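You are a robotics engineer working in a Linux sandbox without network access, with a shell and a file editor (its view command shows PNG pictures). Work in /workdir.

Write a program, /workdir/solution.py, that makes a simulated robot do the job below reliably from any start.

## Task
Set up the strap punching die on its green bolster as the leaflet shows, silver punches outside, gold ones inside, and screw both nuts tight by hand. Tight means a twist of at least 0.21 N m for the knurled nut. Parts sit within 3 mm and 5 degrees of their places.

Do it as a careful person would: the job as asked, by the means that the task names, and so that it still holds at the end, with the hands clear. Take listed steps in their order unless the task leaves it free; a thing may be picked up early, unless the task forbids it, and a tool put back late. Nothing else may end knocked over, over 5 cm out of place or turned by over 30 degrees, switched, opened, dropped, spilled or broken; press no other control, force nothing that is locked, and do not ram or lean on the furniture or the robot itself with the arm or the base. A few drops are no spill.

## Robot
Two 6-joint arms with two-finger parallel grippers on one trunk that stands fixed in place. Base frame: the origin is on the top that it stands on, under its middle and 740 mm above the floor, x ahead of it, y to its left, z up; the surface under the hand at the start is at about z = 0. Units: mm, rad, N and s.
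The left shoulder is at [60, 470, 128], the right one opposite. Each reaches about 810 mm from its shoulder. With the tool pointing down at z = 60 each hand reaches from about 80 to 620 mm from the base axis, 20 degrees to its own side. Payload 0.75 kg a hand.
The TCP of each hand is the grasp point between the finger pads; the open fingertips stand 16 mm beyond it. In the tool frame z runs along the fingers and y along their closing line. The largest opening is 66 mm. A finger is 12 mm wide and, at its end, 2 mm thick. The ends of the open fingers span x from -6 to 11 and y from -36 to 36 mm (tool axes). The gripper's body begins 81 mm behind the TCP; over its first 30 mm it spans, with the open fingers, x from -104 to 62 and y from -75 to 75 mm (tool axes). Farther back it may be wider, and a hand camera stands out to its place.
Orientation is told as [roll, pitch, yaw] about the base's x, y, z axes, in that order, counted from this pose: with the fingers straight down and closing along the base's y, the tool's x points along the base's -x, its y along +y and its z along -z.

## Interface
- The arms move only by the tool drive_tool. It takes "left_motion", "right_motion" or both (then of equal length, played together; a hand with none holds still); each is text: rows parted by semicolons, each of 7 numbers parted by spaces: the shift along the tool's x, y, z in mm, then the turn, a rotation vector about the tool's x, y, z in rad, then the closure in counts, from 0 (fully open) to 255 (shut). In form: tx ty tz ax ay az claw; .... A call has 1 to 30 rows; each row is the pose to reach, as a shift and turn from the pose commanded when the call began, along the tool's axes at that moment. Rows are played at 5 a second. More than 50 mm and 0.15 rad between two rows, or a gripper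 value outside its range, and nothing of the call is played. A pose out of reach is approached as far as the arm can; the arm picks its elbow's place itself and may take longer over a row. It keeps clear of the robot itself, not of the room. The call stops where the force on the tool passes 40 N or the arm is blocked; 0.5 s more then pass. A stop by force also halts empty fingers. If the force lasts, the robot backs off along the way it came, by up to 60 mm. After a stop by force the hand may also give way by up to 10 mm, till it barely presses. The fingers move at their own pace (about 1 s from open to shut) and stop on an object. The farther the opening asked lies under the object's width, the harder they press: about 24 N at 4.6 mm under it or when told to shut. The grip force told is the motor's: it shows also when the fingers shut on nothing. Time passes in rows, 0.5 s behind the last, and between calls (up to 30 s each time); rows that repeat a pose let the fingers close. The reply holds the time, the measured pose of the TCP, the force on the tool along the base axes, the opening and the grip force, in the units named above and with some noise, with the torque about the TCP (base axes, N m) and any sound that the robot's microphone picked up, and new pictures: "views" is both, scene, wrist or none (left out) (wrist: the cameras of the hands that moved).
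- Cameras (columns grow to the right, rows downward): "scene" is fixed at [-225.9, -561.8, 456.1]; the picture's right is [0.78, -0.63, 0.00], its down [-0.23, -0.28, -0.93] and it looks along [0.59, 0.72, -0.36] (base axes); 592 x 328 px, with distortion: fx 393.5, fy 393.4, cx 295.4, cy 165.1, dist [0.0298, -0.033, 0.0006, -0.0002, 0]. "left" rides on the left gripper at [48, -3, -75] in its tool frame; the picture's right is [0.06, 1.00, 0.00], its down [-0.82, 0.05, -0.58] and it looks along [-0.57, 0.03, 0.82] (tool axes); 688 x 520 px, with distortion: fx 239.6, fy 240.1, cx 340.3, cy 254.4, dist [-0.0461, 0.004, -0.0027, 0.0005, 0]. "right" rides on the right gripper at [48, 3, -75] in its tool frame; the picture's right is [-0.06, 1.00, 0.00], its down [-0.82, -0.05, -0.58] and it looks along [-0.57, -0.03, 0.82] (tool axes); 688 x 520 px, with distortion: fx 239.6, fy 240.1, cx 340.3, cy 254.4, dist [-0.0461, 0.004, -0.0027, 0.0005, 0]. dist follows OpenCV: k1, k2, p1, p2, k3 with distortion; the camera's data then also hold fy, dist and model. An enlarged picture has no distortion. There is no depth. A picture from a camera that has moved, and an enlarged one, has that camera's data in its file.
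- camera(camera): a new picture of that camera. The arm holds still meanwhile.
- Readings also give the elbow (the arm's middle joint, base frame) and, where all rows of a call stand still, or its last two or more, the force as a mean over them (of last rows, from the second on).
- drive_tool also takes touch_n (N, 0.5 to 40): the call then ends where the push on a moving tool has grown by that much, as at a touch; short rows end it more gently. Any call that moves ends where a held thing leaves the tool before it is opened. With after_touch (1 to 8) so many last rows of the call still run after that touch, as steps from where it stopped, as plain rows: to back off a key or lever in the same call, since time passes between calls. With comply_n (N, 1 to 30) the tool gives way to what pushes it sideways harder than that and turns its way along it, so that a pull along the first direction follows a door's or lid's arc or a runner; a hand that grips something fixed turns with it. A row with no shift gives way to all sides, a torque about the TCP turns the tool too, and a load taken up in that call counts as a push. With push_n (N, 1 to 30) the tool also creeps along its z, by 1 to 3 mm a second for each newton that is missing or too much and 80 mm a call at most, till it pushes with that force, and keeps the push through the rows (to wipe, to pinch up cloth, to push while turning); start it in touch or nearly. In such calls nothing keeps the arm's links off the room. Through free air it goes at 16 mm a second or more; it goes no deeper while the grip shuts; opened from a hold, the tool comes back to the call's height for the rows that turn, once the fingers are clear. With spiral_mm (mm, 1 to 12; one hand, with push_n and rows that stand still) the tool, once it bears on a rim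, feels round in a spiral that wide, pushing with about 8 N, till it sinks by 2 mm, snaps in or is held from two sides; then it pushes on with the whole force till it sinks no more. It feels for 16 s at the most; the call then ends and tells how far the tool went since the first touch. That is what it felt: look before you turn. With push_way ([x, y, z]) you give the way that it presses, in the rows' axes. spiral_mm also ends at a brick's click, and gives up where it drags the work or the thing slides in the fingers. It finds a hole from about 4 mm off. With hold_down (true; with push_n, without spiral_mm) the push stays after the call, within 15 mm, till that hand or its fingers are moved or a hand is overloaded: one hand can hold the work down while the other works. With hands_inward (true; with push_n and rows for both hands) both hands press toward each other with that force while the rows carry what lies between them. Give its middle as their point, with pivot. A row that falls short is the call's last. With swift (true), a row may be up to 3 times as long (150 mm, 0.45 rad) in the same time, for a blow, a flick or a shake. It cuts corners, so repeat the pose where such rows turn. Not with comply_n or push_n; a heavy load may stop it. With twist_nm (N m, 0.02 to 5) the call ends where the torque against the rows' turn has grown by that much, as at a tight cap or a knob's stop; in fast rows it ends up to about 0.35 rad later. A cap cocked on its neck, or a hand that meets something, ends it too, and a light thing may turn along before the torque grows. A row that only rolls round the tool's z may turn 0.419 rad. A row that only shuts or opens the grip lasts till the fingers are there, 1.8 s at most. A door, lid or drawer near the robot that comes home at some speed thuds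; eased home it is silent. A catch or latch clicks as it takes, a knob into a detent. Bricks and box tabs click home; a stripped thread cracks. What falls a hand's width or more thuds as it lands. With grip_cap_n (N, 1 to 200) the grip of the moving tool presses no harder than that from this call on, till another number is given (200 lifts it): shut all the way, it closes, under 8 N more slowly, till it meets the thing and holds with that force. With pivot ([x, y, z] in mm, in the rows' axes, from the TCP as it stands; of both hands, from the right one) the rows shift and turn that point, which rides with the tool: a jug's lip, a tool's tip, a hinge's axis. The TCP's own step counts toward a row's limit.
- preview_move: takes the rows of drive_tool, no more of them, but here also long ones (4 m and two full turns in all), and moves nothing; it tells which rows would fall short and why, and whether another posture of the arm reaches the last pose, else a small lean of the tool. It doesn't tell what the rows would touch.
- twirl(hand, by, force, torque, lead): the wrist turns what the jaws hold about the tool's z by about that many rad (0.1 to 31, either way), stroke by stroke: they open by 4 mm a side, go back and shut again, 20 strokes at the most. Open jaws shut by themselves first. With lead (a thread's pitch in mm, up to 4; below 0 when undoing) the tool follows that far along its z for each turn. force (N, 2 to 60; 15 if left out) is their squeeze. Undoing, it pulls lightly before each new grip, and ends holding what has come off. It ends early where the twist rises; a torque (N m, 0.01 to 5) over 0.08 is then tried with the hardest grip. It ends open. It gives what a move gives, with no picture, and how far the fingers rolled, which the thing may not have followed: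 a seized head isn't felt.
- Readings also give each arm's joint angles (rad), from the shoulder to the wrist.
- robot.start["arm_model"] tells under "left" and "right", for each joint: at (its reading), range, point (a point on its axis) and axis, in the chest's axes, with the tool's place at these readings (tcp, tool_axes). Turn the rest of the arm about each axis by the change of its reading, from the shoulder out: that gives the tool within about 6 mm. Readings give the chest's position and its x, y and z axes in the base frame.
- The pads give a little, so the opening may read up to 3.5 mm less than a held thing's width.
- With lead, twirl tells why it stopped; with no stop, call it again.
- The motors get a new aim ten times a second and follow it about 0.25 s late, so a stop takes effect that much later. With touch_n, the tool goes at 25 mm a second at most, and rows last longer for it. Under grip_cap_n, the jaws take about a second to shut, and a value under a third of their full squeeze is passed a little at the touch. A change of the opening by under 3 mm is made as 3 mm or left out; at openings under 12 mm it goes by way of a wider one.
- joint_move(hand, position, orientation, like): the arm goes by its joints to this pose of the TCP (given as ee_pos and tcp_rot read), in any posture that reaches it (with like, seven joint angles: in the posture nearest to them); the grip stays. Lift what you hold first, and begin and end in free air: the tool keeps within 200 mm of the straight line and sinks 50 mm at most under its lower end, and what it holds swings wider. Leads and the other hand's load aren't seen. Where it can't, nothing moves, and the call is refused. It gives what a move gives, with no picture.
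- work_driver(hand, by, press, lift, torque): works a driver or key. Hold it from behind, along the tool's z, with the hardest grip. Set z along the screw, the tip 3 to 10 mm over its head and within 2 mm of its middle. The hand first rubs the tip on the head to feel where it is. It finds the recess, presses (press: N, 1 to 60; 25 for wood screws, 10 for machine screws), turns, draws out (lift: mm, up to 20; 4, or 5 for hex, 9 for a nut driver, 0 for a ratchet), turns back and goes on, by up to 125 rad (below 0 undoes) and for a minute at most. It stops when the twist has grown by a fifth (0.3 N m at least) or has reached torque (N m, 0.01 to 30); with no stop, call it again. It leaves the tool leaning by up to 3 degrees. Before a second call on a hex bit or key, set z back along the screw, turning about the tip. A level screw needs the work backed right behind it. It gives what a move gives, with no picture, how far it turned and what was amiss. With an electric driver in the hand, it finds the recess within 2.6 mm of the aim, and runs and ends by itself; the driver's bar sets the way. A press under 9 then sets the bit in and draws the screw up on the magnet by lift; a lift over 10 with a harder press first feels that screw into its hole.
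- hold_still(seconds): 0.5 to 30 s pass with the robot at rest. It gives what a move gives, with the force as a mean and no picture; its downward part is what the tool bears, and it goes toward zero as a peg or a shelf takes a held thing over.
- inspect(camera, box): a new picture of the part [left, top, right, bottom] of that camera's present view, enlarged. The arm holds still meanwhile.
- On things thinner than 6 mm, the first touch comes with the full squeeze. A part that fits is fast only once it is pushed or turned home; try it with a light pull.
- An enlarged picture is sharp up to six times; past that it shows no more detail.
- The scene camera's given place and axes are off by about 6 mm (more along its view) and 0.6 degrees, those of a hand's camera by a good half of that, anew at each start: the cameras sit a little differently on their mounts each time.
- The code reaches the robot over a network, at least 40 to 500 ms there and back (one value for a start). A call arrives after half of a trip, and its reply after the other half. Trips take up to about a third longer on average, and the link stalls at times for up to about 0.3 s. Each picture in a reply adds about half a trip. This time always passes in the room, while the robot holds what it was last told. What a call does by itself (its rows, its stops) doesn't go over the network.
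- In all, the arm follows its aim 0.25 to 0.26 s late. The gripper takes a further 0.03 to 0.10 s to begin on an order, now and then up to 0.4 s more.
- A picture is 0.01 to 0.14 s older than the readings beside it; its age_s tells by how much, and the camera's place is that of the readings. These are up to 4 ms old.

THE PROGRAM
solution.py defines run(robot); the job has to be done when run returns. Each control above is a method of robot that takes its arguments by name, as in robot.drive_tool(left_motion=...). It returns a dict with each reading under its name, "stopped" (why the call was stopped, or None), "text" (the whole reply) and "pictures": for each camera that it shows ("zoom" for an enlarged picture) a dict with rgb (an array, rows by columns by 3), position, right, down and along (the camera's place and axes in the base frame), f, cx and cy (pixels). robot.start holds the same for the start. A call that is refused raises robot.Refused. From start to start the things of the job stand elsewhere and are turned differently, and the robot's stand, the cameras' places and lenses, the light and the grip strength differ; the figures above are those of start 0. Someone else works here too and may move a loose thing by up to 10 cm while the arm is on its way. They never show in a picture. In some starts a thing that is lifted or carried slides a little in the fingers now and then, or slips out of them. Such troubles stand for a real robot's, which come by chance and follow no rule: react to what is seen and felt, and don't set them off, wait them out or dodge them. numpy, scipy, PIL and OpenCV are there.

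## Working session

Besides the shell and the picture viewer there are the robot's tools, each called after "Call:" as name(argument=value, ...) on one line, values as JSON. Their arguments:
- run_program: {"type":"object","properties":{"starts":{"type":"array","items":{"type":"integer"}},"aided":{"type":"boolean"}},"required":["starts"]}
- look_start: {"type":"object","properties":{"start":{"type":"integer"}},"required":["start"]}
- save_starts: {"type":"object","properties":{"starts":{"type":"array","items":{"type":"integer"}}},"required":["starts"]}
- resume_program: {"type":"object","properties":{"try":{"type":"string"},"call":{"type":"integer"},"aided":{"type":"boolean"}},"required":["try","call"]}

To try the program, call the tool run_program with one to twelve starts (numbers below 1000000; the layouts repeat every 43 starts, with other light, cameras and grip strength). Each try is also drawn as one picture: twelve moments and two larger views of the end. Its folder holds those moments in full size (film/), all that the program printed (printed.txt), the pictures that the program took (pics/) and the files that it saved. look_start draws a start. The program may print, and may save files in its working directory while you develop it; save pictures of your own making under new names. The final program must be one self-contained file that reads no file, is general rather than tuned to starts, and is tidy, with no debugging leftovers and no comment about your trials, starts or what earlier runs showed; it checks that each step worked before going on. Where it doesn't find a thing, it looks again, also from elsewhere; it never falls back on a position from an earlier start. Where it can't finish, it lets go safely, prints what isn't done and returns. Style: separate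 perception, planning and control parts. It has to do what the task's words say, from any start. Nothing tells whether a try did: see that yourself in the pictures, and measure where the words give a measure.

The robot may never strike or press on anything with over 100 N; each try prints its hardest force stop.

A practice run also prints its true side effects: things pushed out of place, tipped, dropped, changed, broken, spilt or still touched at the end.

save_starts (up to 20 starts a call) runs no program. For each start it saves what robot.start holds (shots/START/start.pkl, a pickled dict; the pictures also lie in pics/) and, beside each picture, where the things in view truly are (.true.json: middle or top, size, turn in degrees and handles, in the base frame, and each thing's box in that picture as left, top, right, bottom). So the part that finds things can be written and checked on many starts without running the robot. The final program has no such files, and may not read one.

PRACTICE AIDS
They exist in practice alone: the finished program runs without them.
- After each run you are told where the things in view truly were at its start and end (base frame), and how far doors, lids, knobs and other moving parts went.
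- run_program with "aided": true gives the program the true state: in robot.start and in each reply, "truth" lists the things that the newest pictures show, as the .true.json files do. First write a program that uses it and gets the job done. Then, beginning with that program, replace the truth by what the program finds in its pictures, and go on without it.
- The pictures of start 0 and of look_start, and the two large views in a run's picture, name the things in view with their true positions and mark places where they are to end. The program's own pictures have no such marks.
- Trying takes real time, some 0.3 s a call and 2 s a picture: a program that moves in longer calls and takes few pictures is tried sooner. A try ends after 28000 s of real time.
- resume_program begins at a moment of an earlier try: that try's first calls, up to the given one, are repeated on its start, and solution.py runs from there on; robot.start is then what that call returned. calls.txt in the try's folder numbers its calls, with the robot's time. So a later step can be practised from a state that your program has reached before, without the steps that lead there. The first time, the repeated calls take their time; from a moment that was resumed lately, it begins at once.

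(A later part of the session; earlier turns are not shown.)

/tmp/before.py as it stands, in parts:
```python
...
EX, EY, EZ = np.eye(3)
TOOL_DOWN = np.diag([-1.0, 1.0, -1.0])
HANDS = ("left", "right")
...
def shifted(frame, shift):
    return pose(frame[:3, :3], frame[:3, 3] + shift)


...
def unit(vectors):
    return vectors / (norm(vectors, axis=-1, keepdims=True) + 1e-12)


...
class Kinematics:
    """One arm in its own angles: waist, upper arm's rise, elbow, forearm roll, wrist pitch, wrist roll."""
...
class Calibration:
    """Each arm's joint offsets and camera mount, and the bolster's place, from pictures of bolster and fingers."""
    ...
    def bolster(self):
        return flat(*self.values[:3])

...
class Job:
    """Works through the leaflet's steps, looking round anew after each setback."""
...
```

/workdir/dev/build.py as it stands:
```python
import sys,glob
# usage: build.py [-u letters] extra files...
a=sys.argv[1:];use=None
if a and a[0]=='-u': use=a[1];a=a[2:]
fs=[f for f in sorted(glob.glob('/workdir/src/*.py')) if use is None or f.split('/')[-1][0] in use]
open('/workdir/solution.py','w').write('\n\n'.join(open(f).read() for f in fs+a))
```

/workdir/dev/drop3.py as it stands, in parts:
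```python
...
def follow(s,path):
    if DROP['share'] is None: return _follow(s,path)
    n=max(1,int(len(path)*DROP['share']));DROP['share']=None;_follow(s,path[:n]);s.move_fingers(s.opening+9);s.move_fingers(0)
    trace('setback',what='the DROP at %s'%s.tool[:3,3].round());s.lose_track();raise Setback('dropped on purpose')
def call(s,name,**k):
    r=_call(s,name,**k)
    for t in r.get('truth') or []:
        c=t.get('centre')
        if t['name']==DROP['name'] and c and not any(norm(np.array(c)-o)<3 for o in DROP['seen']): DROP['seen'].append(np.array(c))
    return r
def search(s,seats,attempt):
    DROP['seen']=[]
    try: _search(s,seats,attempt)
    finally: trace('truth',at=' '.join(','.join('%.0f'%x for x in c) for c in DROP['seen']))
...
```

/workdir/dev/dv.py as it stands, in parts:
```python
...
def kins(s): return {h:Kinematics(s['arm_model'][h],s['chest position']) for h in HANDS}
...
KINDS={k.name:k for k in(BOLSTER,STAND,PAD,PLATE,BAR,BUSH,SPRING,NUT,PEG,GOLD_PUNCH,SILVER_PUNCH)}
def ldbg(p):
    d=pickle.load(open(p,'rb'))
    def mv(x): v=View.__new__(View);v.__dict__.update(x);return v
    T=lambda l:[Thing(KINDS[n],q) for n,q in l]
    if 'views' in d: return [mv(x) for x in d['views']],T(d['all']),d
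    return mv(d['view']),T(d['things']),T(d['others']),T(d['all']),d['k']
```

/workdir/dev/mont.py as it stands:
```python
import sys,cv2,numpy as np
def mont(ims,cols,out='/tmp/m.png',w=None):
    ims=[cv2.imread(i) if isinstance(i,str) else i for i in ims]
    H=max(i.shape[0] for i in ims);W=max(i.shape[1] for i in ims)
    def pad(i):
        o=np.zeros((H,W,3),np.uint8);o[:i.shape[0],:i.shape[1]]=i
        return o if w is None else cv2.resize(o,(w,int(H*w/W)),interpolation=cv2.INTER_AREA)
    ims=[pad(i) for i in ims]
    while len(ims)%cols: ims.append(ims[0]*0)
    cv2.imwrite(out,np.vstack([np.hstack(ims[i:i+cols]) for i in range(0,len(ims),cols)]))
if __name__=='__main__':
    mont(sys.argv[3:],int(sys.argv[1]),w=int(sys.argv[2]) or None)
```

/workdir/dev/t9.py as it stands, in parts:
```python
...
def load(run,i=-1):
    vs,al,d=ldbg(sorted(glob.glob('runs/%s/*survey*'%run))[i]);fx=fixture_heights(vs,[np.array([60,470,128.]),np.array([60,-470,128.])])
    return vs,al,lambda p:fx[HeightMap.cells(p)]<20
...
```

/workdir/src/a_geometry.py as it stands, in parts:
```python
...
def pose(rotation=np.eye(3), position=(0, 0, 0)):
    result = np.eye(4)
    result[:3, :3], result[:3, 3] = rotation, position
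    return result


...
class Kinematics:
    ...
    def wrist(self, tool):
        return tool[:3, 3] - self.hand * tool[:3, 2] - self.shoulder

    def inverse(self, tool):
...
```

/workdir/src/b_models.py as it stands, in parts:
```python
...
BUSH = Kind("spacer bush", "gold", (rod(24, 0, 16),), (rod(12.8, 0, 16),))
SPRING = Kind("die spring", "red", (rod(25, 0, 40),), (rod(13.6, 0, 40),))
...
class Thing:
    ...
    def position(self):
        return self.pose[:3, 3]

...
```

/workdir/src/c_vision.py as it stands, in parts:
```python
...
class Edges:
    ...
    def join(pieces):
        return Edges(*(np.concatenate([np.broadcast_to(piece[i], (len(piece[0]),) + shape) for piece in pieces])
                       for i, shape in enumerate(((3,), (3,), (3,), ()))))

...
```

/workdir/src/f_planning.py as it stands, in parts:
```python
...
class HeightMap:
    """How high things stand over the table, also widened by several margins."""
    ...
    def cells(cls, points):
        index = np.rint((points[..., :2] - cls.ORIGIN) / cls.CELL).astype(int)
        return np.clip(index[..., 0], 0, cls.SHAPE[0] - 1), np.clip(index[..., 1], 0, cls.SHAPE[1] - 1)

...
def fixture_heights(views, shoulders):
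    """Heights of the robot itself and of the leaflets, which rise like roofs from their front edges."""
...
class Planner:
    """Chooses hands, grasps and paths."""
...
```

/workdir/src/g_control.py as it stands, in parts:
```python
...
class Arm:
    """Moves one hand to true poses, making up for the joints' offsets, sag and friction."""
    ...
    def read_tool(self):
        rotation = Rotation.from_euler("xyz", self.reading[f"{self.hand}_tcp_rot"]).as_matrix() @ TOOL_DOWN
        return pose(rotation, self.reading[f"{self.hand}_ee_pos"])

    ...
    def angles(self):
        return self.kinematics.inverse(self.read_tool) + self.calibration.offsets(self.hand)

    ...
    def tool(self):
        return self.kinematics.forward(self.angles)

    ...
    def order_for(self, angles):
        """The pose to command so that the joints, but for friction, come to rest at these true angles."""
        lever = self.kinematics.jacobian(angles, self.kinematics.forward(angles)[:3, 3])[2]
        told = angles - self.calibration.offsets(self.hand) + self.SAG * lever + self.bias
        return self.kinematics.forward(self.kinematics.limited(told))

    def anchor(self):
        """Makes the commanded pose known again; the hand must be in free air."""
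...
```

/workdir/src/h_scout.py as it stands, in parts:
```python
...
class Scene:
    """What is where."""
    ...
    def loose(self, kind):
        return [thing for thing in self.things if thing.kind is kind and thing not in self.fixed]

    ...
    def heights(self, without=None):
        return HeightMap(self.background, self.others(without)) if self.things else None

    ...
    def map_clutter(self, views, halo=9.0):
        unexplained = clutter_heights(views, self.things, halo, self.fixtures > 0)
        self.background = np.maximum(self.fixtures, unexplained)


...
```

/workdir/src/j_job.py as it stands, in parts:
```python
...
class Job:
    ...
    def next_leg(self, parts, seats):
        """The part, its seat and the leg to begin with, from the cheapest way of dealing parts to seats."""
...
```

View /workdir/runs/028_start80/film.png

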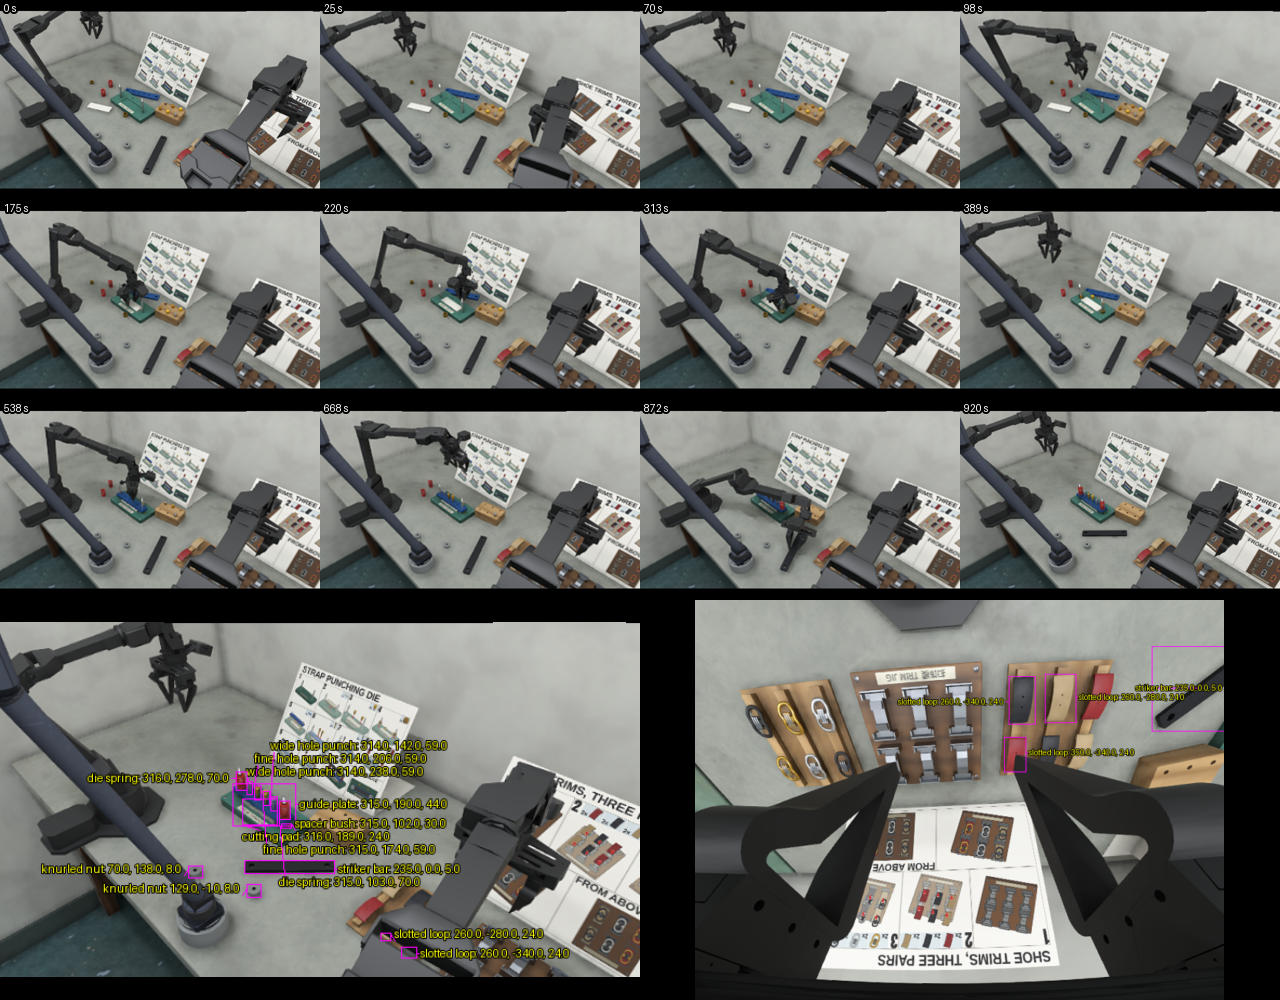

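```bash
cd /workdir && ls runs/028_start80 && ls runs/028_start80/pics | wc -l && ls runs/028_start80/pics | tail -44 | grep png | tr '\n' ' ' && tail -5 runs/028_start80/calls.txt | cut -c1-200 && cat runs/028_start80/pics/$(ls runs/028_start80/pics | grep json | tail -1)
```

```text
calls.txt
film
film.png
pics
printed.txt
solution.py
426
509_left.png 510_zoom.png 515_left.png 516_zoom.png 518_left.png 521_left.png 523_left.png 527_left.png 528_zoom.png 532_left.png 533_zoom.png 535_left.png 536_zoom.png 541_left.png 542_zoom.png 545_left.png 548_left.png 550_left.png 553_left.png 566_left.png 570_left.png 574_left.png 529 908.0 s drive_tool
530 910.8 s drive_tool
531 911.6 s joint_move
532 916.3 s drive_tool
533 919.5 s drive_tool
{"position": [164.3, 54.0, 68.1], "right": [0.6664, 0.7428, -0.0637], "down": [0.2733, -0.1638, 0.9479], "along": [0.6937, -0.649, -0.3122], "f": 239.6, "cx": 340.3, "cy": 254.4, "fy": 240.1, "dist": [-0.0461, 0.004, -0.0027, 0.0005, 0], "model": "radial", "age_s": 0.029}
```

```bash
cd /workdir && ls runs/028_start80/film; python3 - <<'E'
exec(open('/workdir/dev/dv.py').read())
import json
s=pickle.load(open(glob.glob('shots/37/start.pkl')[0],'rb'));K=kins(s)
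for n in ('541_left','545_left','548_left','550_left','553_left','566_left','570_left','574_left'):
    d=json.load(open('runs/028_start80/pics/%s.json'%n))
    R=np.array([d['right'],d['down'],d['along']]).T;C=np.array([[.06,1,0],[-.82,.05,-.58],[-.57,.03,.82]]).T
    Rt=Rotation.from_matrix(R@inv(C)).as_matrix();T=pose(Rt,np.array(d['position'])-Rt@[48,-3,-75]);q=K['left'].inverse(T)
    print(n,T[:3,3],'z',T[:3,2],'x',T[:3,0],'q',q,'wrist',K['left'].wrist(T)+K['left'].shoulder)
E
sed -n 478,533p runs/028_start80/calls.txt | awk '{printf "%s:%s:%s ", $1,$2,substr($4,1,5)}'; sed -n 87,139p src/a_geometry.py
```

```text
00_0s.png
01_25s.png
02_70s.png
03_98s.png
04_175s.png
05_220s.png
06_313s.png
07_389s.png
08_538s.png
09_668s.png
10_872s.png
11_920s.png
541_left [315.79 267.87 149.98] z [ 0.03 -0.01 -1.  ] x [-0.3   0.95 -0.02] q [-0.68  1.47  1.75  0.01  1.26  0.59] wrist [309.34 270.48 349.58]
545_left [ 183.82 -121.56   91.41] z [-0.52 -0.27 -0.81] x [ 0.73  0.34 -0.59] q [-1.17  0.38  0.33 -0.63  1.56  1.52] wrist [288.28 -67.87 252.94]
548_left [ 186.65 -127.61   46.55] z [-0.52 -0.26 -0.81] x [ 0.73  0.35 -0.58] q [-1.17  0.3   0.32 -0.62  1.51  1.55] wrist [291.23 -75.58 208.55]
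550_left [ 186.2  -126.13   17.76] z [-0.52 -0.26 -0.81] x [ 0.73  0.35 -0.59] q [-1.17  0.29  0.41 -0.63  1.44  1.61] wrist [291.02 -74.11 179.61]
553_left [ 187.74 -125.47   47.04] z [-0.52 -0.25 -0.82] x [ 0.73  0.37 -0.58] q [-1.17  0.29  0.3  -0.62  1.53  1.53] wrist [291.93 -76.08 210.11]
566_left [173.59 -78.95 107.26] z [-0.57 -0.07 -0.82] x [ 0.68  0.52 -0.51] q [-1.17  0.39  0.3  -0.6   1.81  1.3 ] wrist [286.94 -65.64 271.16]
570_left [166.84 -61.8  141.45] z [-0.58 -0.02 -0.81] x [ 0.67  0.56 -0.49] q [-1.17  0.45  0.31 -0.61  1.89  1.23] wrist [282.8  -56.9  303.98]
574_left [225.26  -2.95  36.81] z [ 0.41 -0.44 -0.8 ] x [-0.58  0.55 -0.6 ] q [-1.36  1.01  1.7   0.82  0.44 -1.26] wrist [142.88  84.12 196.56]
478:829.2:drive 479:829.3:camer 480:829.4:inspe 481:833.9:drive 482:837.5:drive 483:841.1:drive 484:841.2:camer 485:841.3:inspe 486:843.0:drive 487:843.1:camer 488:843.2:inspe 489:846.4:drive 490:848.6:drive 491:850.6:drive 492:852.2:drive 493:852.3:camer 494:852.5:inspe 495:857.4:drive 496:859.0:drive 497:859.1:camer 498:860.5:drive 499:864.1:drive 500:864.2:camer 501:865.7:drive 502:865.8:camer 503:867.4:drive 504:869.2:drive 505:869.3:camer 506:870.5:drive 507:871.8:drive 508:873.4:drive 509:874.9:drive 510:877.0:drive 511:878.5:drive 512:880.2:drive 513:881.6:drive 514:883.1:drive 515:884.9:drive 516:885.7:joint 517:885.8:camer 518:887.3:drive 519:889.1:drive 520:890.0:joint 521:890.0:camer 522:894.8:drive 523:899.4:drive 524:900.8:drive 525:900.9:camer 526:902.8:drive 527:905.0:drive 528:906.6:drive 529:908.0:drive 530:910.8:drive 531:911.6:joint 532:916.3:drive 533:919.5:drive class Kinematics:
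    """One arm in its own angles: waist, upper arm's rise, elbow, forearm roll, wrist pitch, wrist roll."""

    FLANGE = np.array([[0.0, 0, 1], [0, 1, 0], [-1, 0, 0]])
    AXES = (EZ, -EY, EY, EX, EY, EX)

    def __init__(self, model, chest):
        points = np.array(model["point"])
        self.shoulder = points[1] + chest
        self.upper = norm(points[3] - points[1])
        self.fore = norm(points[5] - points[3])
        self.hand = norm(np.array(model["tcp"]) - points[5])
        self.links = (0, self.upper, self.fore, 0, 0, self.hand)
        self.roll_limit = model["range"][6][1]
        self.pitch_limit = model["range"][5][1]

    def chain(self, angles):
        """The tool's pose, and each joint's place and axis."""
        rotation, point, points, axes = np.eye(3), self.shoulder, [], []
        for axis, angle, link in zip(self.AXES, angles, self.links):
            points.append(point)
            axes.append(rotation @ axis)
            rotation = rotation @ turn(axis * angle)
            point = point + link * rotation[:, 0]
        return pose(rotation @ self.FLANGE, point), np.array(points), np.array(axes)

    def forward(self, angles):
        return self.chain(angles)[0]

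    def jacobian(self, angles, point):
        """Shift of a point that rides with the tool, and the tool's turn, for each joint."""
        _, points, axes = self.chain(angles)
        return np.vstack([np.cross(axes, point - points).T, axes.T])

    def limited(self, angles):
        """The posture with the wrist's joints kept off their ends."""
        ends = np.array([np.inf, np.inf, np.inf, np.inf, self.pitch_limit, self.roll_limit]) - 0.025
        return np.clip(angles, -ends, ends)

    def wrist(self, tool):
        return tool[:3, 3] - self.hand * tool[:3, 2] - self.shoulder

    def inverse(self, tool):
        wrist = self.wrist(tool)
        reach = min(norm(wrist), self.upper + self.fore - 0.01)
        waist = np.arctan2(wrist[1], wrist[0])
        at_shoulder, at_wrist = (np.arccos(np.clip((a * a + reach * reach - b * b) / (2 * a * reach), -1, 1))
                                 for a, b in ((self.upper, self.fore), (self.fore, self.upper)))
        rise = np.arctan2(wrist[2], norm(wrist[:2])) + at_shoulder
        elbow = at_shoulder + at_wrist
        rest = (turn(EZ * waist) @ turn(EY * (elbow - rise))).T @ tool[:3, :3] @ self.FLANGE.T
        return np.array([waist, rise, elbow, np.arctan2(rest[1, 0], -rest[2, 0]),
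                         np.arccos(np.clip(rest[0, 0], -1, 1)), np.arctan2(rest[0, 1], rest[0, 2])])
```

```bash
cd /workdir && python3 - <<'E'
exec(open('/workdir/dev/dv.py').read())
import re
s=pickle.load(open(glob.glob('shots/37/start.pkl')[0],'rb'));K=kins(s);print(K['left'].upper,K['left'].fore,K['left'].hand)
rows=[]
for f in sorted(glob.glob('runs/01[6-9]*/replies.txt')+glob.glob('runs/02[0-5]*/replies.txt')):
    for b in open(f).read().split('== ')[1:]:
        m=re.match(r"(\d+) drive_tool \{'(\w+)_motion",b)
        if not m: continue
        h=m[2];g=lambda k:re.search(h+'_'+k+r': (\[.*\])',b)
        if not g('force'): continue
        F,p,r=(np.array(eval(g(k)[1])) for k in('force','ee_pos','tcp_rot'))
        T=pose(Rotation.from_euler('xyz',r).as_matrix()@TOOL_DOWN,p);w=K[h].wrist(T)
        st=re.search('passed its limit at (\d+)',b)
        rows.append((norm(w),norm(F),abs(F@unit(w)),p[2],bool(st)))
        if st: print(f[5:17],m[1],h,'reach %.0f'%norm(w),p,F,st[1])
R=np.array(rows)
for a,b in zip((200,400,500,550,570,580,585,590,595,600),(400,500,550,570,580,585,590,595,600,620)):
    m=(R[:,0]>=a)&(R[:,0]<b)
    if m.any(): print(a,b,m.sum(),'F',np.percentile(R[m,1],[50,90,99,100]).round(),'radial',np.percentile(R[m,2],[50,90,99,100]).round())
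E
```

```text
305.86598372489874 300.03063176949115 199.716023393217
025_start54/ 298 right reach 291 [ 435.3 -303.4   57.8] [ 0.4 -1.7  0.8] 46
025_start54/ 304 right reach 284 [ 433.1 -303.6   62.6] [-0.1 -0.1  1. ] 43
025_start54/ 310 right reach 279 [ 434.5 -303.2   66.9] [-1.2 -0.6 -0.4] 44
200 400 3492 F [ 6.  9. 11. 33.] radial [ 4.  8. 10. 11.]
400 500 6536 F [ 6. 12. 15. 20.] radial [ 4. 11. 14. 16.]
500 550 4725 F [ 6. 15. 20. 23.] radial [ 4. 14. 19. 21.]
550 570 2498 F [ 9. 19. 24. 29.] radial [ 8. 19. 23. 27.]
570 580 770 F [10. 22. 27. 34.] radial [ 9. 22. 26. 30.]
580 585 278 F [15. 25. 28. 30.] radial [14. 24. 27. 29.]
585 590 231 F [16. 24. 31. 33.] radial [16. 24. 30. 31.]
590 595 214 F [18. 25. 28. 30.] radial [17. 25. 28. 29.]
595 600 146 F [17. 24. 27. 28.] radial [17. 24. 27. 28.]<stdin>:13: SyntaxWarning: invalid escape sequence '\d'
```

View /workdir/runs/028_start80/film/10_872s.png

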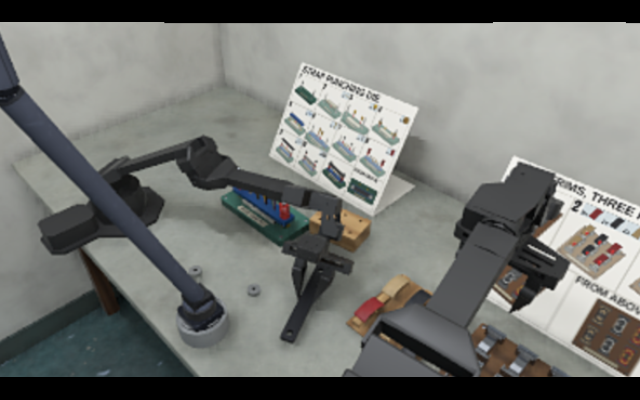

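```bash
cd /workdir && cat > dev/diag80.py <<'E'
def run(robot):
    s=pickle.load(open('/workdir/shots/37/start.pkl','rb'));K={h:Kinematics(s['arm_model'][h],s['chest position']) for h in HANDS}
    robot.start={**s,**robot.start}
    arm=Arm(robot,'left',K['left'],Calibration(K));arm.claw=255;k=K['left']
    def tell(tag):
        F=np.array(arm.reading['left_force']);w=k.wrist(arm.read_tool)
        print(tag,'reach %.0f'%norm(w),'z %.0f'%arm.read_tool[2,3],'q',arm.angles[:3].round(3),'F %.0f radial %.0f'%(norm(F),F@unit(w)),str(arm.reading.get('stopped'))[:20])
    def go(tag,dq,n):
        q=arm.aim
        try: arm.follow([q+np.array(dq)*e for e in np.linspace(0,1,n+1)[1:]])
        except Setback: pass
        tell(tag)
    arm.call('hold_still',seconds=0.5);tell('start');arm.anchor();tell('anchor')
    go('shoulder up slow',[0,.06,0,0,0,0],8)
    go('shoulder up fast',[0,.1,0,0,0,0],3)
    for i in range(7): go('draw in',[0,.05,.1,0,-.05,0],4)
    for i in range(7): go('reach out',[0,-.05,-.1,0,.05,0],4)
    go('draw in fast',[0,.35,.7,0,-.35,0],7)
    q=arm.aim
E
python3 dev/build.py dev/harness.py dev/diag80.py && python3 -c "import solution" && echo built
```

```text
built
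```

Call:
resume_program(try="028_start80", call=505)

```text
start 80: the program ran to its end; ended at 896 s after 19 calls; force stops 3, the hardest at 40 N; side effects: pd striker is still touched; picture: runs/029_start80/film.png
truly, at the start (base frame, mm): cutting pad middle [191.0, 305.0, 6.0], turned -64.0 degrees; guide plate middle [429.0, 239.0, 6.0], turned 114.0 degrees; striker bar middle [188.0, -122.0, 5.0], turned 24.0 degrees; wide hole punch middle [422.0, 46.0, 34.0], turned -79.0 degrees; fine hole punch middle [431.0, 3.0, 34.0], turned -79.0 degrees; fine hole punch middle [373.0, 36.0, 34.0], turned -79.0 degrees; wide hole punch middle [391.0, -50.0, 34.0], turned -79.0 degrees; gauge peg middle [382.0, -7.0, 45.0], turned -79.0 degrees; spacer bush middle [294.0, 541.0, 8.0], turned -124.0 degrees; die spring middle [273.0, 388.0, 20.0], turned 118.0 degrees; gauge peg middle [440.0, -41.0, 45.0], turned -79.0 degrees; spacer bush middle [251.0, 163.0, 8.0], turned -77.0 degrees; die spring middle [355.0, 432.0, 20.0], turned 141.0 degrees; knurled nut middle [70.0, 138.0, 8.0], turned 11.0 degrees; knurled nut middle [129.0, -1.0, 8.0], turned -78.0 degrees; slotted loop middle [260.0, -340.0, 24.0], turned 0.0 degrees
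truly, at the end (base frame, mm): cutting pad middle [316.0, 189.0, 24.0], turned -90.0 degrees; guide plate middle [315.0, 190.0, 44.0], turned 90.0 degrees; striker bar middle [174.0, -61.0, 6.0], turned 33.0 degrees; wide hole punch middle [314.0, 238.0, 59.0], turned 57.0 degrees; fine hole punch middle [314.0, 206.0, 59.0], turned -107.0 degrees; fine hole punch middle [315.0, 174.0, 59.0], turned -90.0 degrees; wide hole punch middle [314.0, 142.0, 59.0], turned -98.0 degrees; spacer bush middle [315.0, 102.0, 30.0], turned -170.0 degrees; die spring middle [316.0, 278.0, 70.0], turned 58.0 degrees; die spring middle [315.0, 103.0, 70.0], turned 97.0 degrees; knurled nut middle [70.0, 138.0, 8.0], turned 11.0 degrees; knurled nut middle [129.0, -1.0, 8.0], turned -78.0 degrees; slotted loop middle [260.0, -220.0, 24.0], turned -1.0 degrees; slotted loop middle [260.0, -280.0, 24.0], turned 1.0 degrees; slotted loop middle [350.0, -220.0, 24.0], turned 1.0 degrees; punch stand middle [407.0, -1.0, 22.0], turned -80.0 degrees
start reach 599 z 48 q [-1.17  0.29  0.3 ] F 8 radial -3 None
anchor reach 599 z 47 q [-1.17  0.29  0.3 ] F 21 radial -21 None
shoulder up slow reach 598 z 38 q [-1.17  0.29  0.33] F 14 radial 13 stopped in row 7 (le
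shoulder up fast reach 598 z 36 q [-1.17  0.29  0.33] F 4 radial -3 stopped in row 3 (le
draw in reach 593 z 17 q [-1.17  0.29  0.41] F 5 radial -3 stopped in row 3 (le
draw in reach 587 z 18 q [-1.17  0.34  0.5 ] F 25 radial 22 None
draw in reach 580 z 18 q [-1.17  0.39  0.58] F 30 radial 28 None
draw in reach 570 z 18 q [-1.17  0.44  0.69] F 29 radial 27 None
draw in reach 558 z 18 q [-1.17  0.5   0.8 ] F 26 radial 24 None
draw in reach 547 z 18 q [-1.17  0.55  0.89] F 23 radial 20 None
draw in reach 533 z 18 q [-1.17  0.6   0.99] F 21 radial 19 None
reach out reach 546 z 22 q [-1.17  0.56  0.9 ] F 19 radial -19 None
reach out reach 558 z 25 q [-1.17  0.51  0.8 ] F 19 radial -19 None
reach out reach 569 z 26 q [-1.17  0.46  0.7 ] F 21 radial -21 None
reach out reach 579 z 29 q [-1.17  0.41  0.59] F 22 radial -22 None
reach out reach 588 z 29 q [-1.17  0.36  0.49] F 25 radial -25 None
reach out reach 595 z 31 q [-1.17  0.3   0.38] F 25 radial -25 None
reach out reach 601 z 31 q [-1.17  0.24  0.26] F 24 radial -24 None
draw in fast reach 533 z 18 q [-1.17  0.6   0.99] F 20 radial 18 None
```

```bash
cd /workdir && cat > dev/t31.py <<'E'
exec(open('/workdir/dev/dv.py').read())
import multiprocessing as mp,os
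s=pickle.load(open(glob.glob('shots/*/start.pkl')[0],'rb'));K=kins(s);P=Planner(K)
def scene_of(d):
    c=d+'/scene_cache.pkl'
    if not os.path.exists(c):
        vs,al,_=ldbg(d+'/dbg_014_survey.pkl');sc=Scene();sc.fixtures=fixture_heights(vs,[k.shoulder for k in K.values()]);sc.things=al;sc.map_clutter(vs)
        pickle.dump(([(t.kind.name,t.pose) for t in al],sc.fixtures,sc.background),open(c,'wb'))
    al,fx,bg=pickle.load(open(c,'rb'));sc=Scene();sc.things=[Thing(KINDS[n],p) for n,p in al];sc.bolster.pose=sc.things[0].pose;sc.things[0]=sc.bolster;sc.fixtures=fx;sc.background=bg;return sc
def one(d):
    sc=scene_of(d);j=Job.__new__(Job);j.scene=sc;j.planner=P;out=[]
    for step in sc.steps:
        for i in range(6):
            seats=[x for x in step if not x.part];parts=sc.loose(step[0].kind)
            if not seats or not parts: break
            part,seat,leg=j.next_leg(parts,seats)
            if not leg.end: out.append((part.kind.name,np.inf,0,0,'X'));break
            r=max(norm(K[leg.take.hand].wrist(shifted(st.tool,EZ*z))) for st,z in((leg.take,0),(leg.take,35),(leg.leave,0),(leg.leave,leg.end.rise)))
            lean=np.degrees(np.arccos(-leg.take.tool[2,2]))
            out.append((part.kind.name,leg.cost,r,lean,'' if leg.end.seat is seat else 'D' if leg.dragged else 'R'))
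            part.pose=leg.end.pose
            if leg.end.seat is seat: seat.part=part
    return d.split('start')[1],out
seen={}
for d in sorted(os.path.dirname(f) for f in glob.glob('runs/0[1-9]*/dbg_014_survey.pkl')): seen[int(d.split('start')[1])%43]=d
for a in sys.argv[1:]: exec(a)
with mp.Pool(2) as p: res=p.map(one,seen.values(),1)
L=[l for _,o in res for l in o];r=np.array([l[2] for l in L]);ln=np.array([l[3] for l in L])
print(len(L),'legs; relays',sum(l[4]=='R' for l in L),'drags',sum(l[4]=='D' for l in L),'fails',sum(l[4]=='X' for l in L),'reach>570/580/585/590',[(r>x).sum() for x in(570,580,585,590)],'lean>6/18/30/40',[(ln>x).sum() for x in(6,18,30,40)])
print(' | '.join('%s %s c%.0f r%.0f l%.0f%s'%(n,l[0].split()[1],*l[1:]) for n,o in res for l in o if l[2]>586 or l[1]>11))
E
time python3 dev/t31.py; grep -n "MAX_REACH" src/*.py
```

```text
601 legs; relays 7 drags 9 fails 1 reach>570/580/585/590 [np.int64(171), np.int64(91), np.int64(64), np.int64(35)] lean>6/18/30/40 [np.int64(183), np.int64(68), np.int64(13), np.int64(1)]
1 pad c6 r596 l12 | 1 peg c3 r598 l0 | 1 plate c34 r588 l0D | 1 plate c2 r590 l0 | 18 peg c2 r596 l0 | 18 bar c19 r581 l6D | 4 bush c2 r588 l12 | 48 peg c4 r591 l12 | 48 plate c40 r472 l0D | 7 peg c3 r598 l0 | 0 peg c4 r587 l12 | 0 punch c2 r591 l12 | 6 spring c2 r593 l0 | 2 nut c3 r590 l12 | 16 plate c3 r588 l12 | 17 peg c2 r598 l0 | 20 peg c6 r590 l12 | 21 peg c2 r598 l0 | 21 plate c1 r587 l0 | 22 peg c4 r590 l12 | 22 plate c1 r587 l0 | 23 punch c2 r589 l12 | 24 pad c42 r436 l6D | 24 peg c4 r590 l12 | 24 bush c8 r598 l12 | 24 plate c1 r588 l0 | 26 peg c5 r594 l24 | 26 punch c2 r589 l12 | 27 peg c6 r590 l36 | 27 punch c2 r589 l12 | 38 bush cinf r0 l0X | 39 peg c3 r597 l0 | 25 peg c2 r594 l0 | 25 plate c2 r587 l0 | 28 peg c4 r588 l12 |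 29 peg c2 r597 l0 | 29 plate c1 r588 l0 | 31 peg c2 r596 l0 | 31 plate c4 r590 l12 | 32 peg c2 r597 l0 | 33 peg c2 r597 l0 | 33 plate c2 r587 l0 | 34 peg c3 r597 l0 | 34 plate c1 r587 l0 | 35 peg c2 r596 l0 | 35 plate c2 r589 l0 | 36 peg c2 r597 l0 | 36 plate c3 r587 l0 | 53 peg c3 r597 l0 | 53 plate c3 r590 l0 | 54 peg c4 r592 l12 | 54 plate c2 r589 l0 | 55 peg c4 r587 l12 | 55 punch c2 r591 l12 | 55 punch c5 r593 l24 | 56 peg c7 r597 l36 | 57 peg c2 r591 l0 | 57 nut c3 r596 l12 | 58 peg c4 r587 l12 | 58 peg c7 r594 l36 | 58 punch c2 r591 l12
src/f_planning.py:5:MAX_REACH, HALF_WIDTH, MAST_BERTH = 598.0, 610.0, 48.0
src/f_planning.py:292:        if not 190 < norm(wrist) < MAX_REACH or norm(wrist[:2]) < 110 or by_mast < MAST_BERTH + 35:
src/f_planning.py:301:        return 1.5 * ramp(norm(wrist), 565, MAX_REACH) + 0.15 * abs(roll) + 2 * ramp(abs(roll), 2.4, 3.0)
src/g_control.py:147:        excess = norm(wrist[:2]) - np.sqrt(max(MAX_REACH ** 2 - wrist[2] ** 2, 1e4))
real	2m48.368s
user	5m15.168s
sys	0m11.571s
```

```bash
cd /workdir && cat > dev/diag80.py <<'E'
def run(robot):
    s=pickle.load(open('/workdir/shots/37/start.pkl','rb'));K={h:Kinematics(s['arm_model'][h],s['chest position']) for h in HANDS}
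    robot.start={**s,**robot.start}
    arm=Arm(robot,'left',K['left'],Calibration(K));arm.claw=255;k=K['left']
    def tell(tag):
        F=np.array(arm.reading['left_force']);w=k.wrist(arm.read_tool)
        print(tag,'reach %.0f'%norm(w),'z %.0f'%arm.read_tool[2,3],'q',arm.angles[:3].round(3),'F %.0f radial %.0f'%(norm(F),F@unit(w)),str(arm.reading.get('stopped'))[:60])
    def go(tag,dq,n):
        q=arm.aim
        try: arm.follow([q+np.array(dq)*e for e in np.linspace(0,1,n+1)[1:]])
        except Setback: pass
        tell(tag)
    def jm(tag,q):
        order=arm.order_for(q)
        try: arm.call("joint_move", hand=arm.hand, position=order[:3, 3].tolist(),orientation=Rotation.from_matrix(order[:3, :3] @ TOOL_DOWN).as_euler("xyz").tolist(),like=list(arm.reading["left_joint angles"]))
        except Setback as e: print(e)
        arm.aim,arm.command=q,order;tell(tag)
    arm.call('hold_still',seconds=0.5);q0=arm.angles;tell('start')
    jm('joint up',q0+[0,.15,0,0,0,0])
    for e in (.4,.5,.6,.7):
        q=q0+[0,.05+(e-.3)/2,e-.3,0,0,0]
        jm('joint to',q);go('up',[0,.12,0,0,0,0],4)
E
python3 dev/build.py dev/harness.py dev/diag80.py && python3 -c "import solution" && echo built
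cat > /tmp/v.py <<'E'
import sys;sys.argv=sys.argv[:1]
exec(open('/workdir/dev/t31.py').read().split('for a in sys.argv')[0])
ims=[]
for n in (38,4,33,39):
    sc=scene_of(seen[n]);h=sc.heights().heights
    p=max(sc.loose(BUSH)+sc.loose(SPRING),key=lambda t:t.position[0]);print(seen[n],p.kind.name,p.position)
    i,j=(int(a) for a in HeightMap.cells(p.position))
    ims.append(cv2.resize(cv2.applyColorMap(np.clip(h*3,0,255).astype(np.uint8),cv2.COLORMAP_JET)[i-50:i+50,j-50:j+50][::-1,::-1],None,fx=3,fy=3,interpolation=cv2.INTER_NEAREST))
cv2.imwrite('/tmp/m.png',np.hstack(ims))
E
rm -f /tmp/m.png; python3 /tmp/v.py; python3 dev/sum.py 019_start38 | grep bush | cut -c1-150
```

```text
built
runs/019_start38 spacer bush [543.09 250.92   0.  ]
runs/015_start4 die spring [515.25 315.5    0.  ]
runs/022_start33 spacer bush [502.08 237.28   0.  ]
runs/019_start39 spacer bush [546.25 281.12   0.  ]
72 t311 bush l,0 c1.06 p6p5p5h8h7Lh8 d4.5 H2/4 ck0.58(0.4,0.7,0.5)
88 t366 bush l,24 c5.56 p6p6p6h5h8Lh8Lh8 d1.4 h9 d9.2 H5/4 ck0.64(0.2,0.3,0.8)
```

Call:
resume_program(try="028_start80", call=505)

```text
start 80: the program ran to its end; ended at 881 s after 10 calls; force stops 8, the hardest at 40 N; side effects: pd striker is still touched; picture: runs/030_start80/film.png
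truly, at the start (base frame, mm): cutting pad middle [191.0, 305.0, 6.0], turned -64.0 degrees; guide plate middle [429.0, 239.0, 6.0], turned 114.0 degrees; striker bar middle [188.0, -122.0, 5.0], turned 24.0 degrees; wide hole punch middle [422.0, 46.0, 34.0], turned -79.0 degrees; fine hole punch middle [431.0, 3.0, 34.0], turned -79.0 degrees; fine hole punch middle [373.0, 36.0, 34.0], turned -79.0 degrees; wide hole punch middle [391.0, -50.0, 34.0], turned -79.0 degrees; gauge peg middle [382.0, -7.0, 45.0], turned -79.0 degrees; spacer bush middle [294.0, 541.0, 8.0], turned -124.0 degrees; die spring middle [273.0, 388.0, 20.0], turned 118.0 degrees; gauge peg middle [440.0, -41.0, 45.0], turned -79.0 degrees; spacer bush middle [251.0, 163.0, 8.0], turned -77.0 degrees; die spring middle [355.0, 432.0, 20.0], turned 141.0 degrees; knurled nut middle [70.0, 138.0, 8.0], turned 11.0 degrees; knurled nut middle [129.0, -1.0, 8.0], turned -78.0 degrees; slotted loop middle [260.0, -340.0, 24.0], turned 0.0 degrees
truly, at the end (base frame, mm): cutting pad middle [316.0, 189.0, 24.0], turned -90.0 degrees; guide plate middle [315.0, 190.0, 44.0], turned 90.0 degrees; striker bar middle [175.0, -72.0, 58.0], turned 24.0 degrees; wide hole punch middle [314.0, 238.0, 59.0], turned 57.0 degrees; fine hole punch middle [314.0, 206.0, 59.0], turned -107.0 degrees; fine hole punch middle [315.0, 174.0, 59.0], turned -90.0 degrees; wide hole punch middle [314.0, 142.0, 59.0], turned -98.0 degrees; die spring middle [316.0, 278.0, 70.0], turned 58.0 degrees; die spring middle [315.0, 103.0, 70.0], turned 97.0 degrees; knurled nut middle [70.0, 138.0, 8.0], turned 11.0 degrees; knurled nut middle [129.0, -1.0, 8.0], turned -78.0 degrees; slotted loop middle [260.0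, -220.0, 24.0], turned -1.0 degrees; slotted loop middle [260.0, -280.0, 24.0], turned 1.0 degrees; slotted loop middle [350.0, -220.0, 24.0], turned 1.0 degrees; punch stand middle [407.0, -1.0, 22.0], turned -80.0 degrees; loop rest middle [305.0, -280.0, 9.0], turned -90.0 degrees
start reach 599 z 48 q [-1.17  0.29  0.3 ] F 9 radial -3 None
joint up reach 598 z 41 q [-1.17  0.28  0.31] F 16 radial -16 stopped (left hand): the force on the tool passed its limit 
joint to reach 596 z 28 q [-1.17  0.29  0.36] F 8 radial -8 stopped (left hand): the force on the tool passed its limit 
up reach 594 z 17 q [-1.17  0.28  0.39] F 15 radial 15 stopped in row 3 (left hand): the force on the tool passed i
joint to reach 591 z 17 q [-1.17  0.31  0.45] F 23 radial -23 stopped (left hand): the force on the tool passed its limit 
up reach 588 z 17 q [-1.17  0.33  0.48] F 10 radial -10 stopped in row 4 (left hand): the force on the tool passed i
joint to reach 584 z 17 q [-1.17  0.36  0.54] F 20 radial -20 stopped (left hand): the force on the tool passed its limit 
up reach 581 z 17 q [-1.17  0.38  0.57] F 21 radial -21 stopped in row 4 (left hand): the force on the tool passed i
joint to reach 575 z 18 q [-1.16  0.41  0.64] F 11 radial -11 stopped (left hand): the force on the tool passed its limit 
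up reach 572 z 68 q [-1.17  0.51  0.67] F 28 radial 25 None
```

View /tmp/m.png

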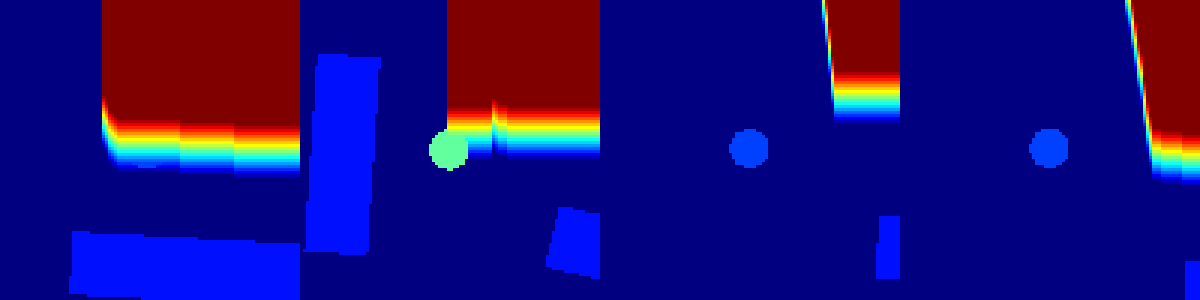

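```bash
cd /workdir && grep -n "MORPH_OPEN, np.ones((25" keep/src_0{18,19,20,22}*/f_planning.py | cut -c1-170; python3 - <<'E' 2>/dev/null
exec(open('/workdir/dev/dv.py').read())
import re
s=pickle.load(open(glob.glob('shots/37/start.pkl')[0],'rb'));K=kins(s);out=[]
for f in sorted(glob.glob('runs/01[6-9]*/replies.txt')+glob.glob('runs/02[0-5]*/replies.txt')):
    v={h:[] for h in HANDS}
    for b in open(f).read().split('== ')[1:]:
        m=re.match(r"(\d+) drive_tool \{'(\w+)_motion",b)
        if not m: continue
        h=m[2];g=lambda k:re.search(h+'_'+k+r': (\[.*\])',b)
        if not g('force'): continue
        F,p,r=(np.array(eval(g(k)[1])) for k in('force','ee_pos','tcp_rot'))
        T=pose(Rotation.from_euler('xyz',r).as_matrix()@TOOL_DOWN,p);w=K[h].wrist(T)
        if 480<norm(w)<575: v[h].append(abs(F@unit(w))*np.sqrt(303**2-norm(w)**2/4)/118)
    out+=[np.percentile(x,95) for x in v.values() if len(x)>25]
print(np.sort(out).round())
E
```

```text
keep/src_018/f_planning.py:91:    paper = cv2.dilate(cv2.morphologyEx(paper, cv2.MORPH_OPEN, np.ones((25, 85))), np.ones((3, 15)))
keep/src_019/f_planning.py:91:    paper = cv2.dilate(cv2.morphologyEx(paper, cv2.MORPH_OPEN, np.ones((25, 85))), np.ones((3, 15)))
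keep/src_020/f_planning.py:91:    paper = cv2.dilate(cv2.morphologyEx(paper, cv2.MORPH_OPEN, np.ones((25, 85))), np.ones((3, 65)))
keep/src_022/f_planning.py:92:    paper = cv2.dilate(cv2.morphologyEx(paper, cv2.MORPH_OPEN, np.ones((25, 85))), np.ones((3, 65)))
[15. 16. 17. 18. 18. 18. 18. 18. 18. 18. 18. 19. 19. 19. 19. 19. 19. 19. 19. 19. 19. 19. 19. 19. 19. 19. 19. 19. 19. 19. 19. 20. 20. 20. 20. 20. 20. 20. 20. 20. 20. 20. 20. 20. 20. 20. 20.
 20. 20. 21. 21. 21. 21. 21. 21. 21. 21. 21. 21. 21. 21. 21. 21. 21. 21. 21. 21. 22. 22. 22. 22. 22. 22. 22.]
```

```bash
cd /workdir && python3 - <<'E' 2>/dev/null
exec(open('/workdir/dev/dv.py').read())
import re
s=pickle.load(open(glob.glob('shots/37/start.pkl')[0],'rb'));K=kins(s)
for name,lo,hi in(('bar',27,30.5),('plate',37,40.5)):
  out=[];fz=[]
  for f in sorted(glob.glob('runs/01[89]*/replies.txt')+glob.glob('runs/02[0-5]*/replies.txt')):
    tr=open(f.replace('replies','trace')).read().splitlines();spans=[];on=False
    for l in tr:
        p=l.split()
        if p[3]=='plan': on=name in l and 'drag=False' in l;lean=re.search(r"how=\('(\w)\w+', (\d+)",l);a=None
        if on and p[3]=='grip': a=int(p[1][1:])
        if on and a and p[3]=='dip': spans.append((a,int(p[1][1:]),lean[1]+lean[2]));on=False
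    B={int(b.split()[0]):b for b in open(f).read().split('== ')[1:] if b.split()[0].isdigit()}
    for a,b,lean in spans:
        r=[]
        for c in range(a+1,b):
            m=re.match(r"(\d+) drive_tool \{'(\w+)_motion",B.get(c,''))
            if m:
                h=m[2];F,p,ro=(np.array(eval(re.search(h+'_'+k+r': (\[.*\])',B[c])[1])) for k in('force','ee_pos','tcp_rot'))
                r.append(norm(K[h].wrist(pose(Rotation.from_euler('xyz',ro).as_matrix()@TOOL_DOWN,p))))
        fz.append(F[2]);out.append('%s:%.0f/%.0f/%.0f'%(lean,r[0],max(r),r[-1]))
  print(name,'Fz',np.median(fz),' '.join(out))
E
```

```text
(no output)
```

```bash
cd /workdir && cat > /tmp/q.py <<'E'
exec(open('/workdir/dev/dv.py').read())
import re
s=pickle.load(open(glob.glob('shots/37/start.pkl')[0],'rb'));K=kins(s)
for name in('bar','plate'):
  out=[];fz=[]
  for f in sorted(glob.glob('runs/01[89]*/replies.txt')+glob.glob('runs/02[025]*/replies.txt')):
    tr=open(f.replace('replies','trace')).read().splitlines();spans=[];on=False
    for l in tr:
        p=l.split()
        if len(p)<4: continue
        if p[3]=='plan': on=name in l and 'drag=False' in l;lean=re.search(r"how=\('(\w)\w+', (\d+)",l);a=None
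        if on and p[3]=='grip': a=int(p[1][1:])
        if on and a and p[3]=='dip': spans.append((a,int(p[1][1:]),lean[1]+lean[2]));on=False
    B={int(b.split()[0]):b for b in open(f).read().split('== ')[1:] if b.split()[0].isdigit()}
    for a,b,lean in spans:
        r=[]
        for c in range(a+1,b):
            m=re.match(r"(\d+) drive_tool \{'(\w+)_motion",B.get(c,''))
            if m and '_force' in B[c]:
                h=m[2];F,p,ro=(np.array(eval(re.search(h+'_'+k+r': (\[.*\])',B[c])[1])) for k in('force','ee_pos','tcp_rot'))
                r.append(norm(K[h].wrist(pose(Rotation.from_euler('xyz',ro).as_matrix()@TOOL_DOWN,p))))
        if r: fz.append(F[2]);out.append('%s:%.0f/%.0f/%.0f'%(lean,r[0],max(r),r[-1]))
  print(name,'Fz',np.median(fz),' '.join(out))
E
python3 /tmp/q.py 2>&1 | tail -4
```

```text
bar Fz -4.5 r0:461/488/483 r0:545/568/564 r0:573/573/562 r0:502/573/570 l0:519/519/499 r0:562/570/568 r24:409/575/572 r24:539/576/572 r11:561/588/573 r0:520/574/567 r0:442/565/559 r0:541/570/563 r0:498/566/562 l0:360/548/539 r0:450/568/560 r0:456/567/564 l11:540/545/542 r0:546/568/563 r0:528/565/561 r0:501/567/564 r11:454/537/533 r0:502/572/566 r24:542/574/569 r11:461/572/566 l0:556/556/501
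plate Fz -2.55 r11:584/584/512 l0:498/584/579 l3:504/586/582 l0:534/595/585 l0:279/585/581 l0:392/508/500 l0:367/592/584 l11:490/552/539 l0:392/507/501 l0:504/546/542 l0:560/582/579 l0:542/587/583 l11:493/552/550 l0:565/587/584 l11:429/578/577 r11:589/589/527 l0:559/587/583 l0:578/587/582 l0:459/586/581 l0:578/589/585 l0:556/587/583 r0:537/573/570 l0:556/592/588 l0:424/503/500 l0:532/545/542 l0:301/505/501
```

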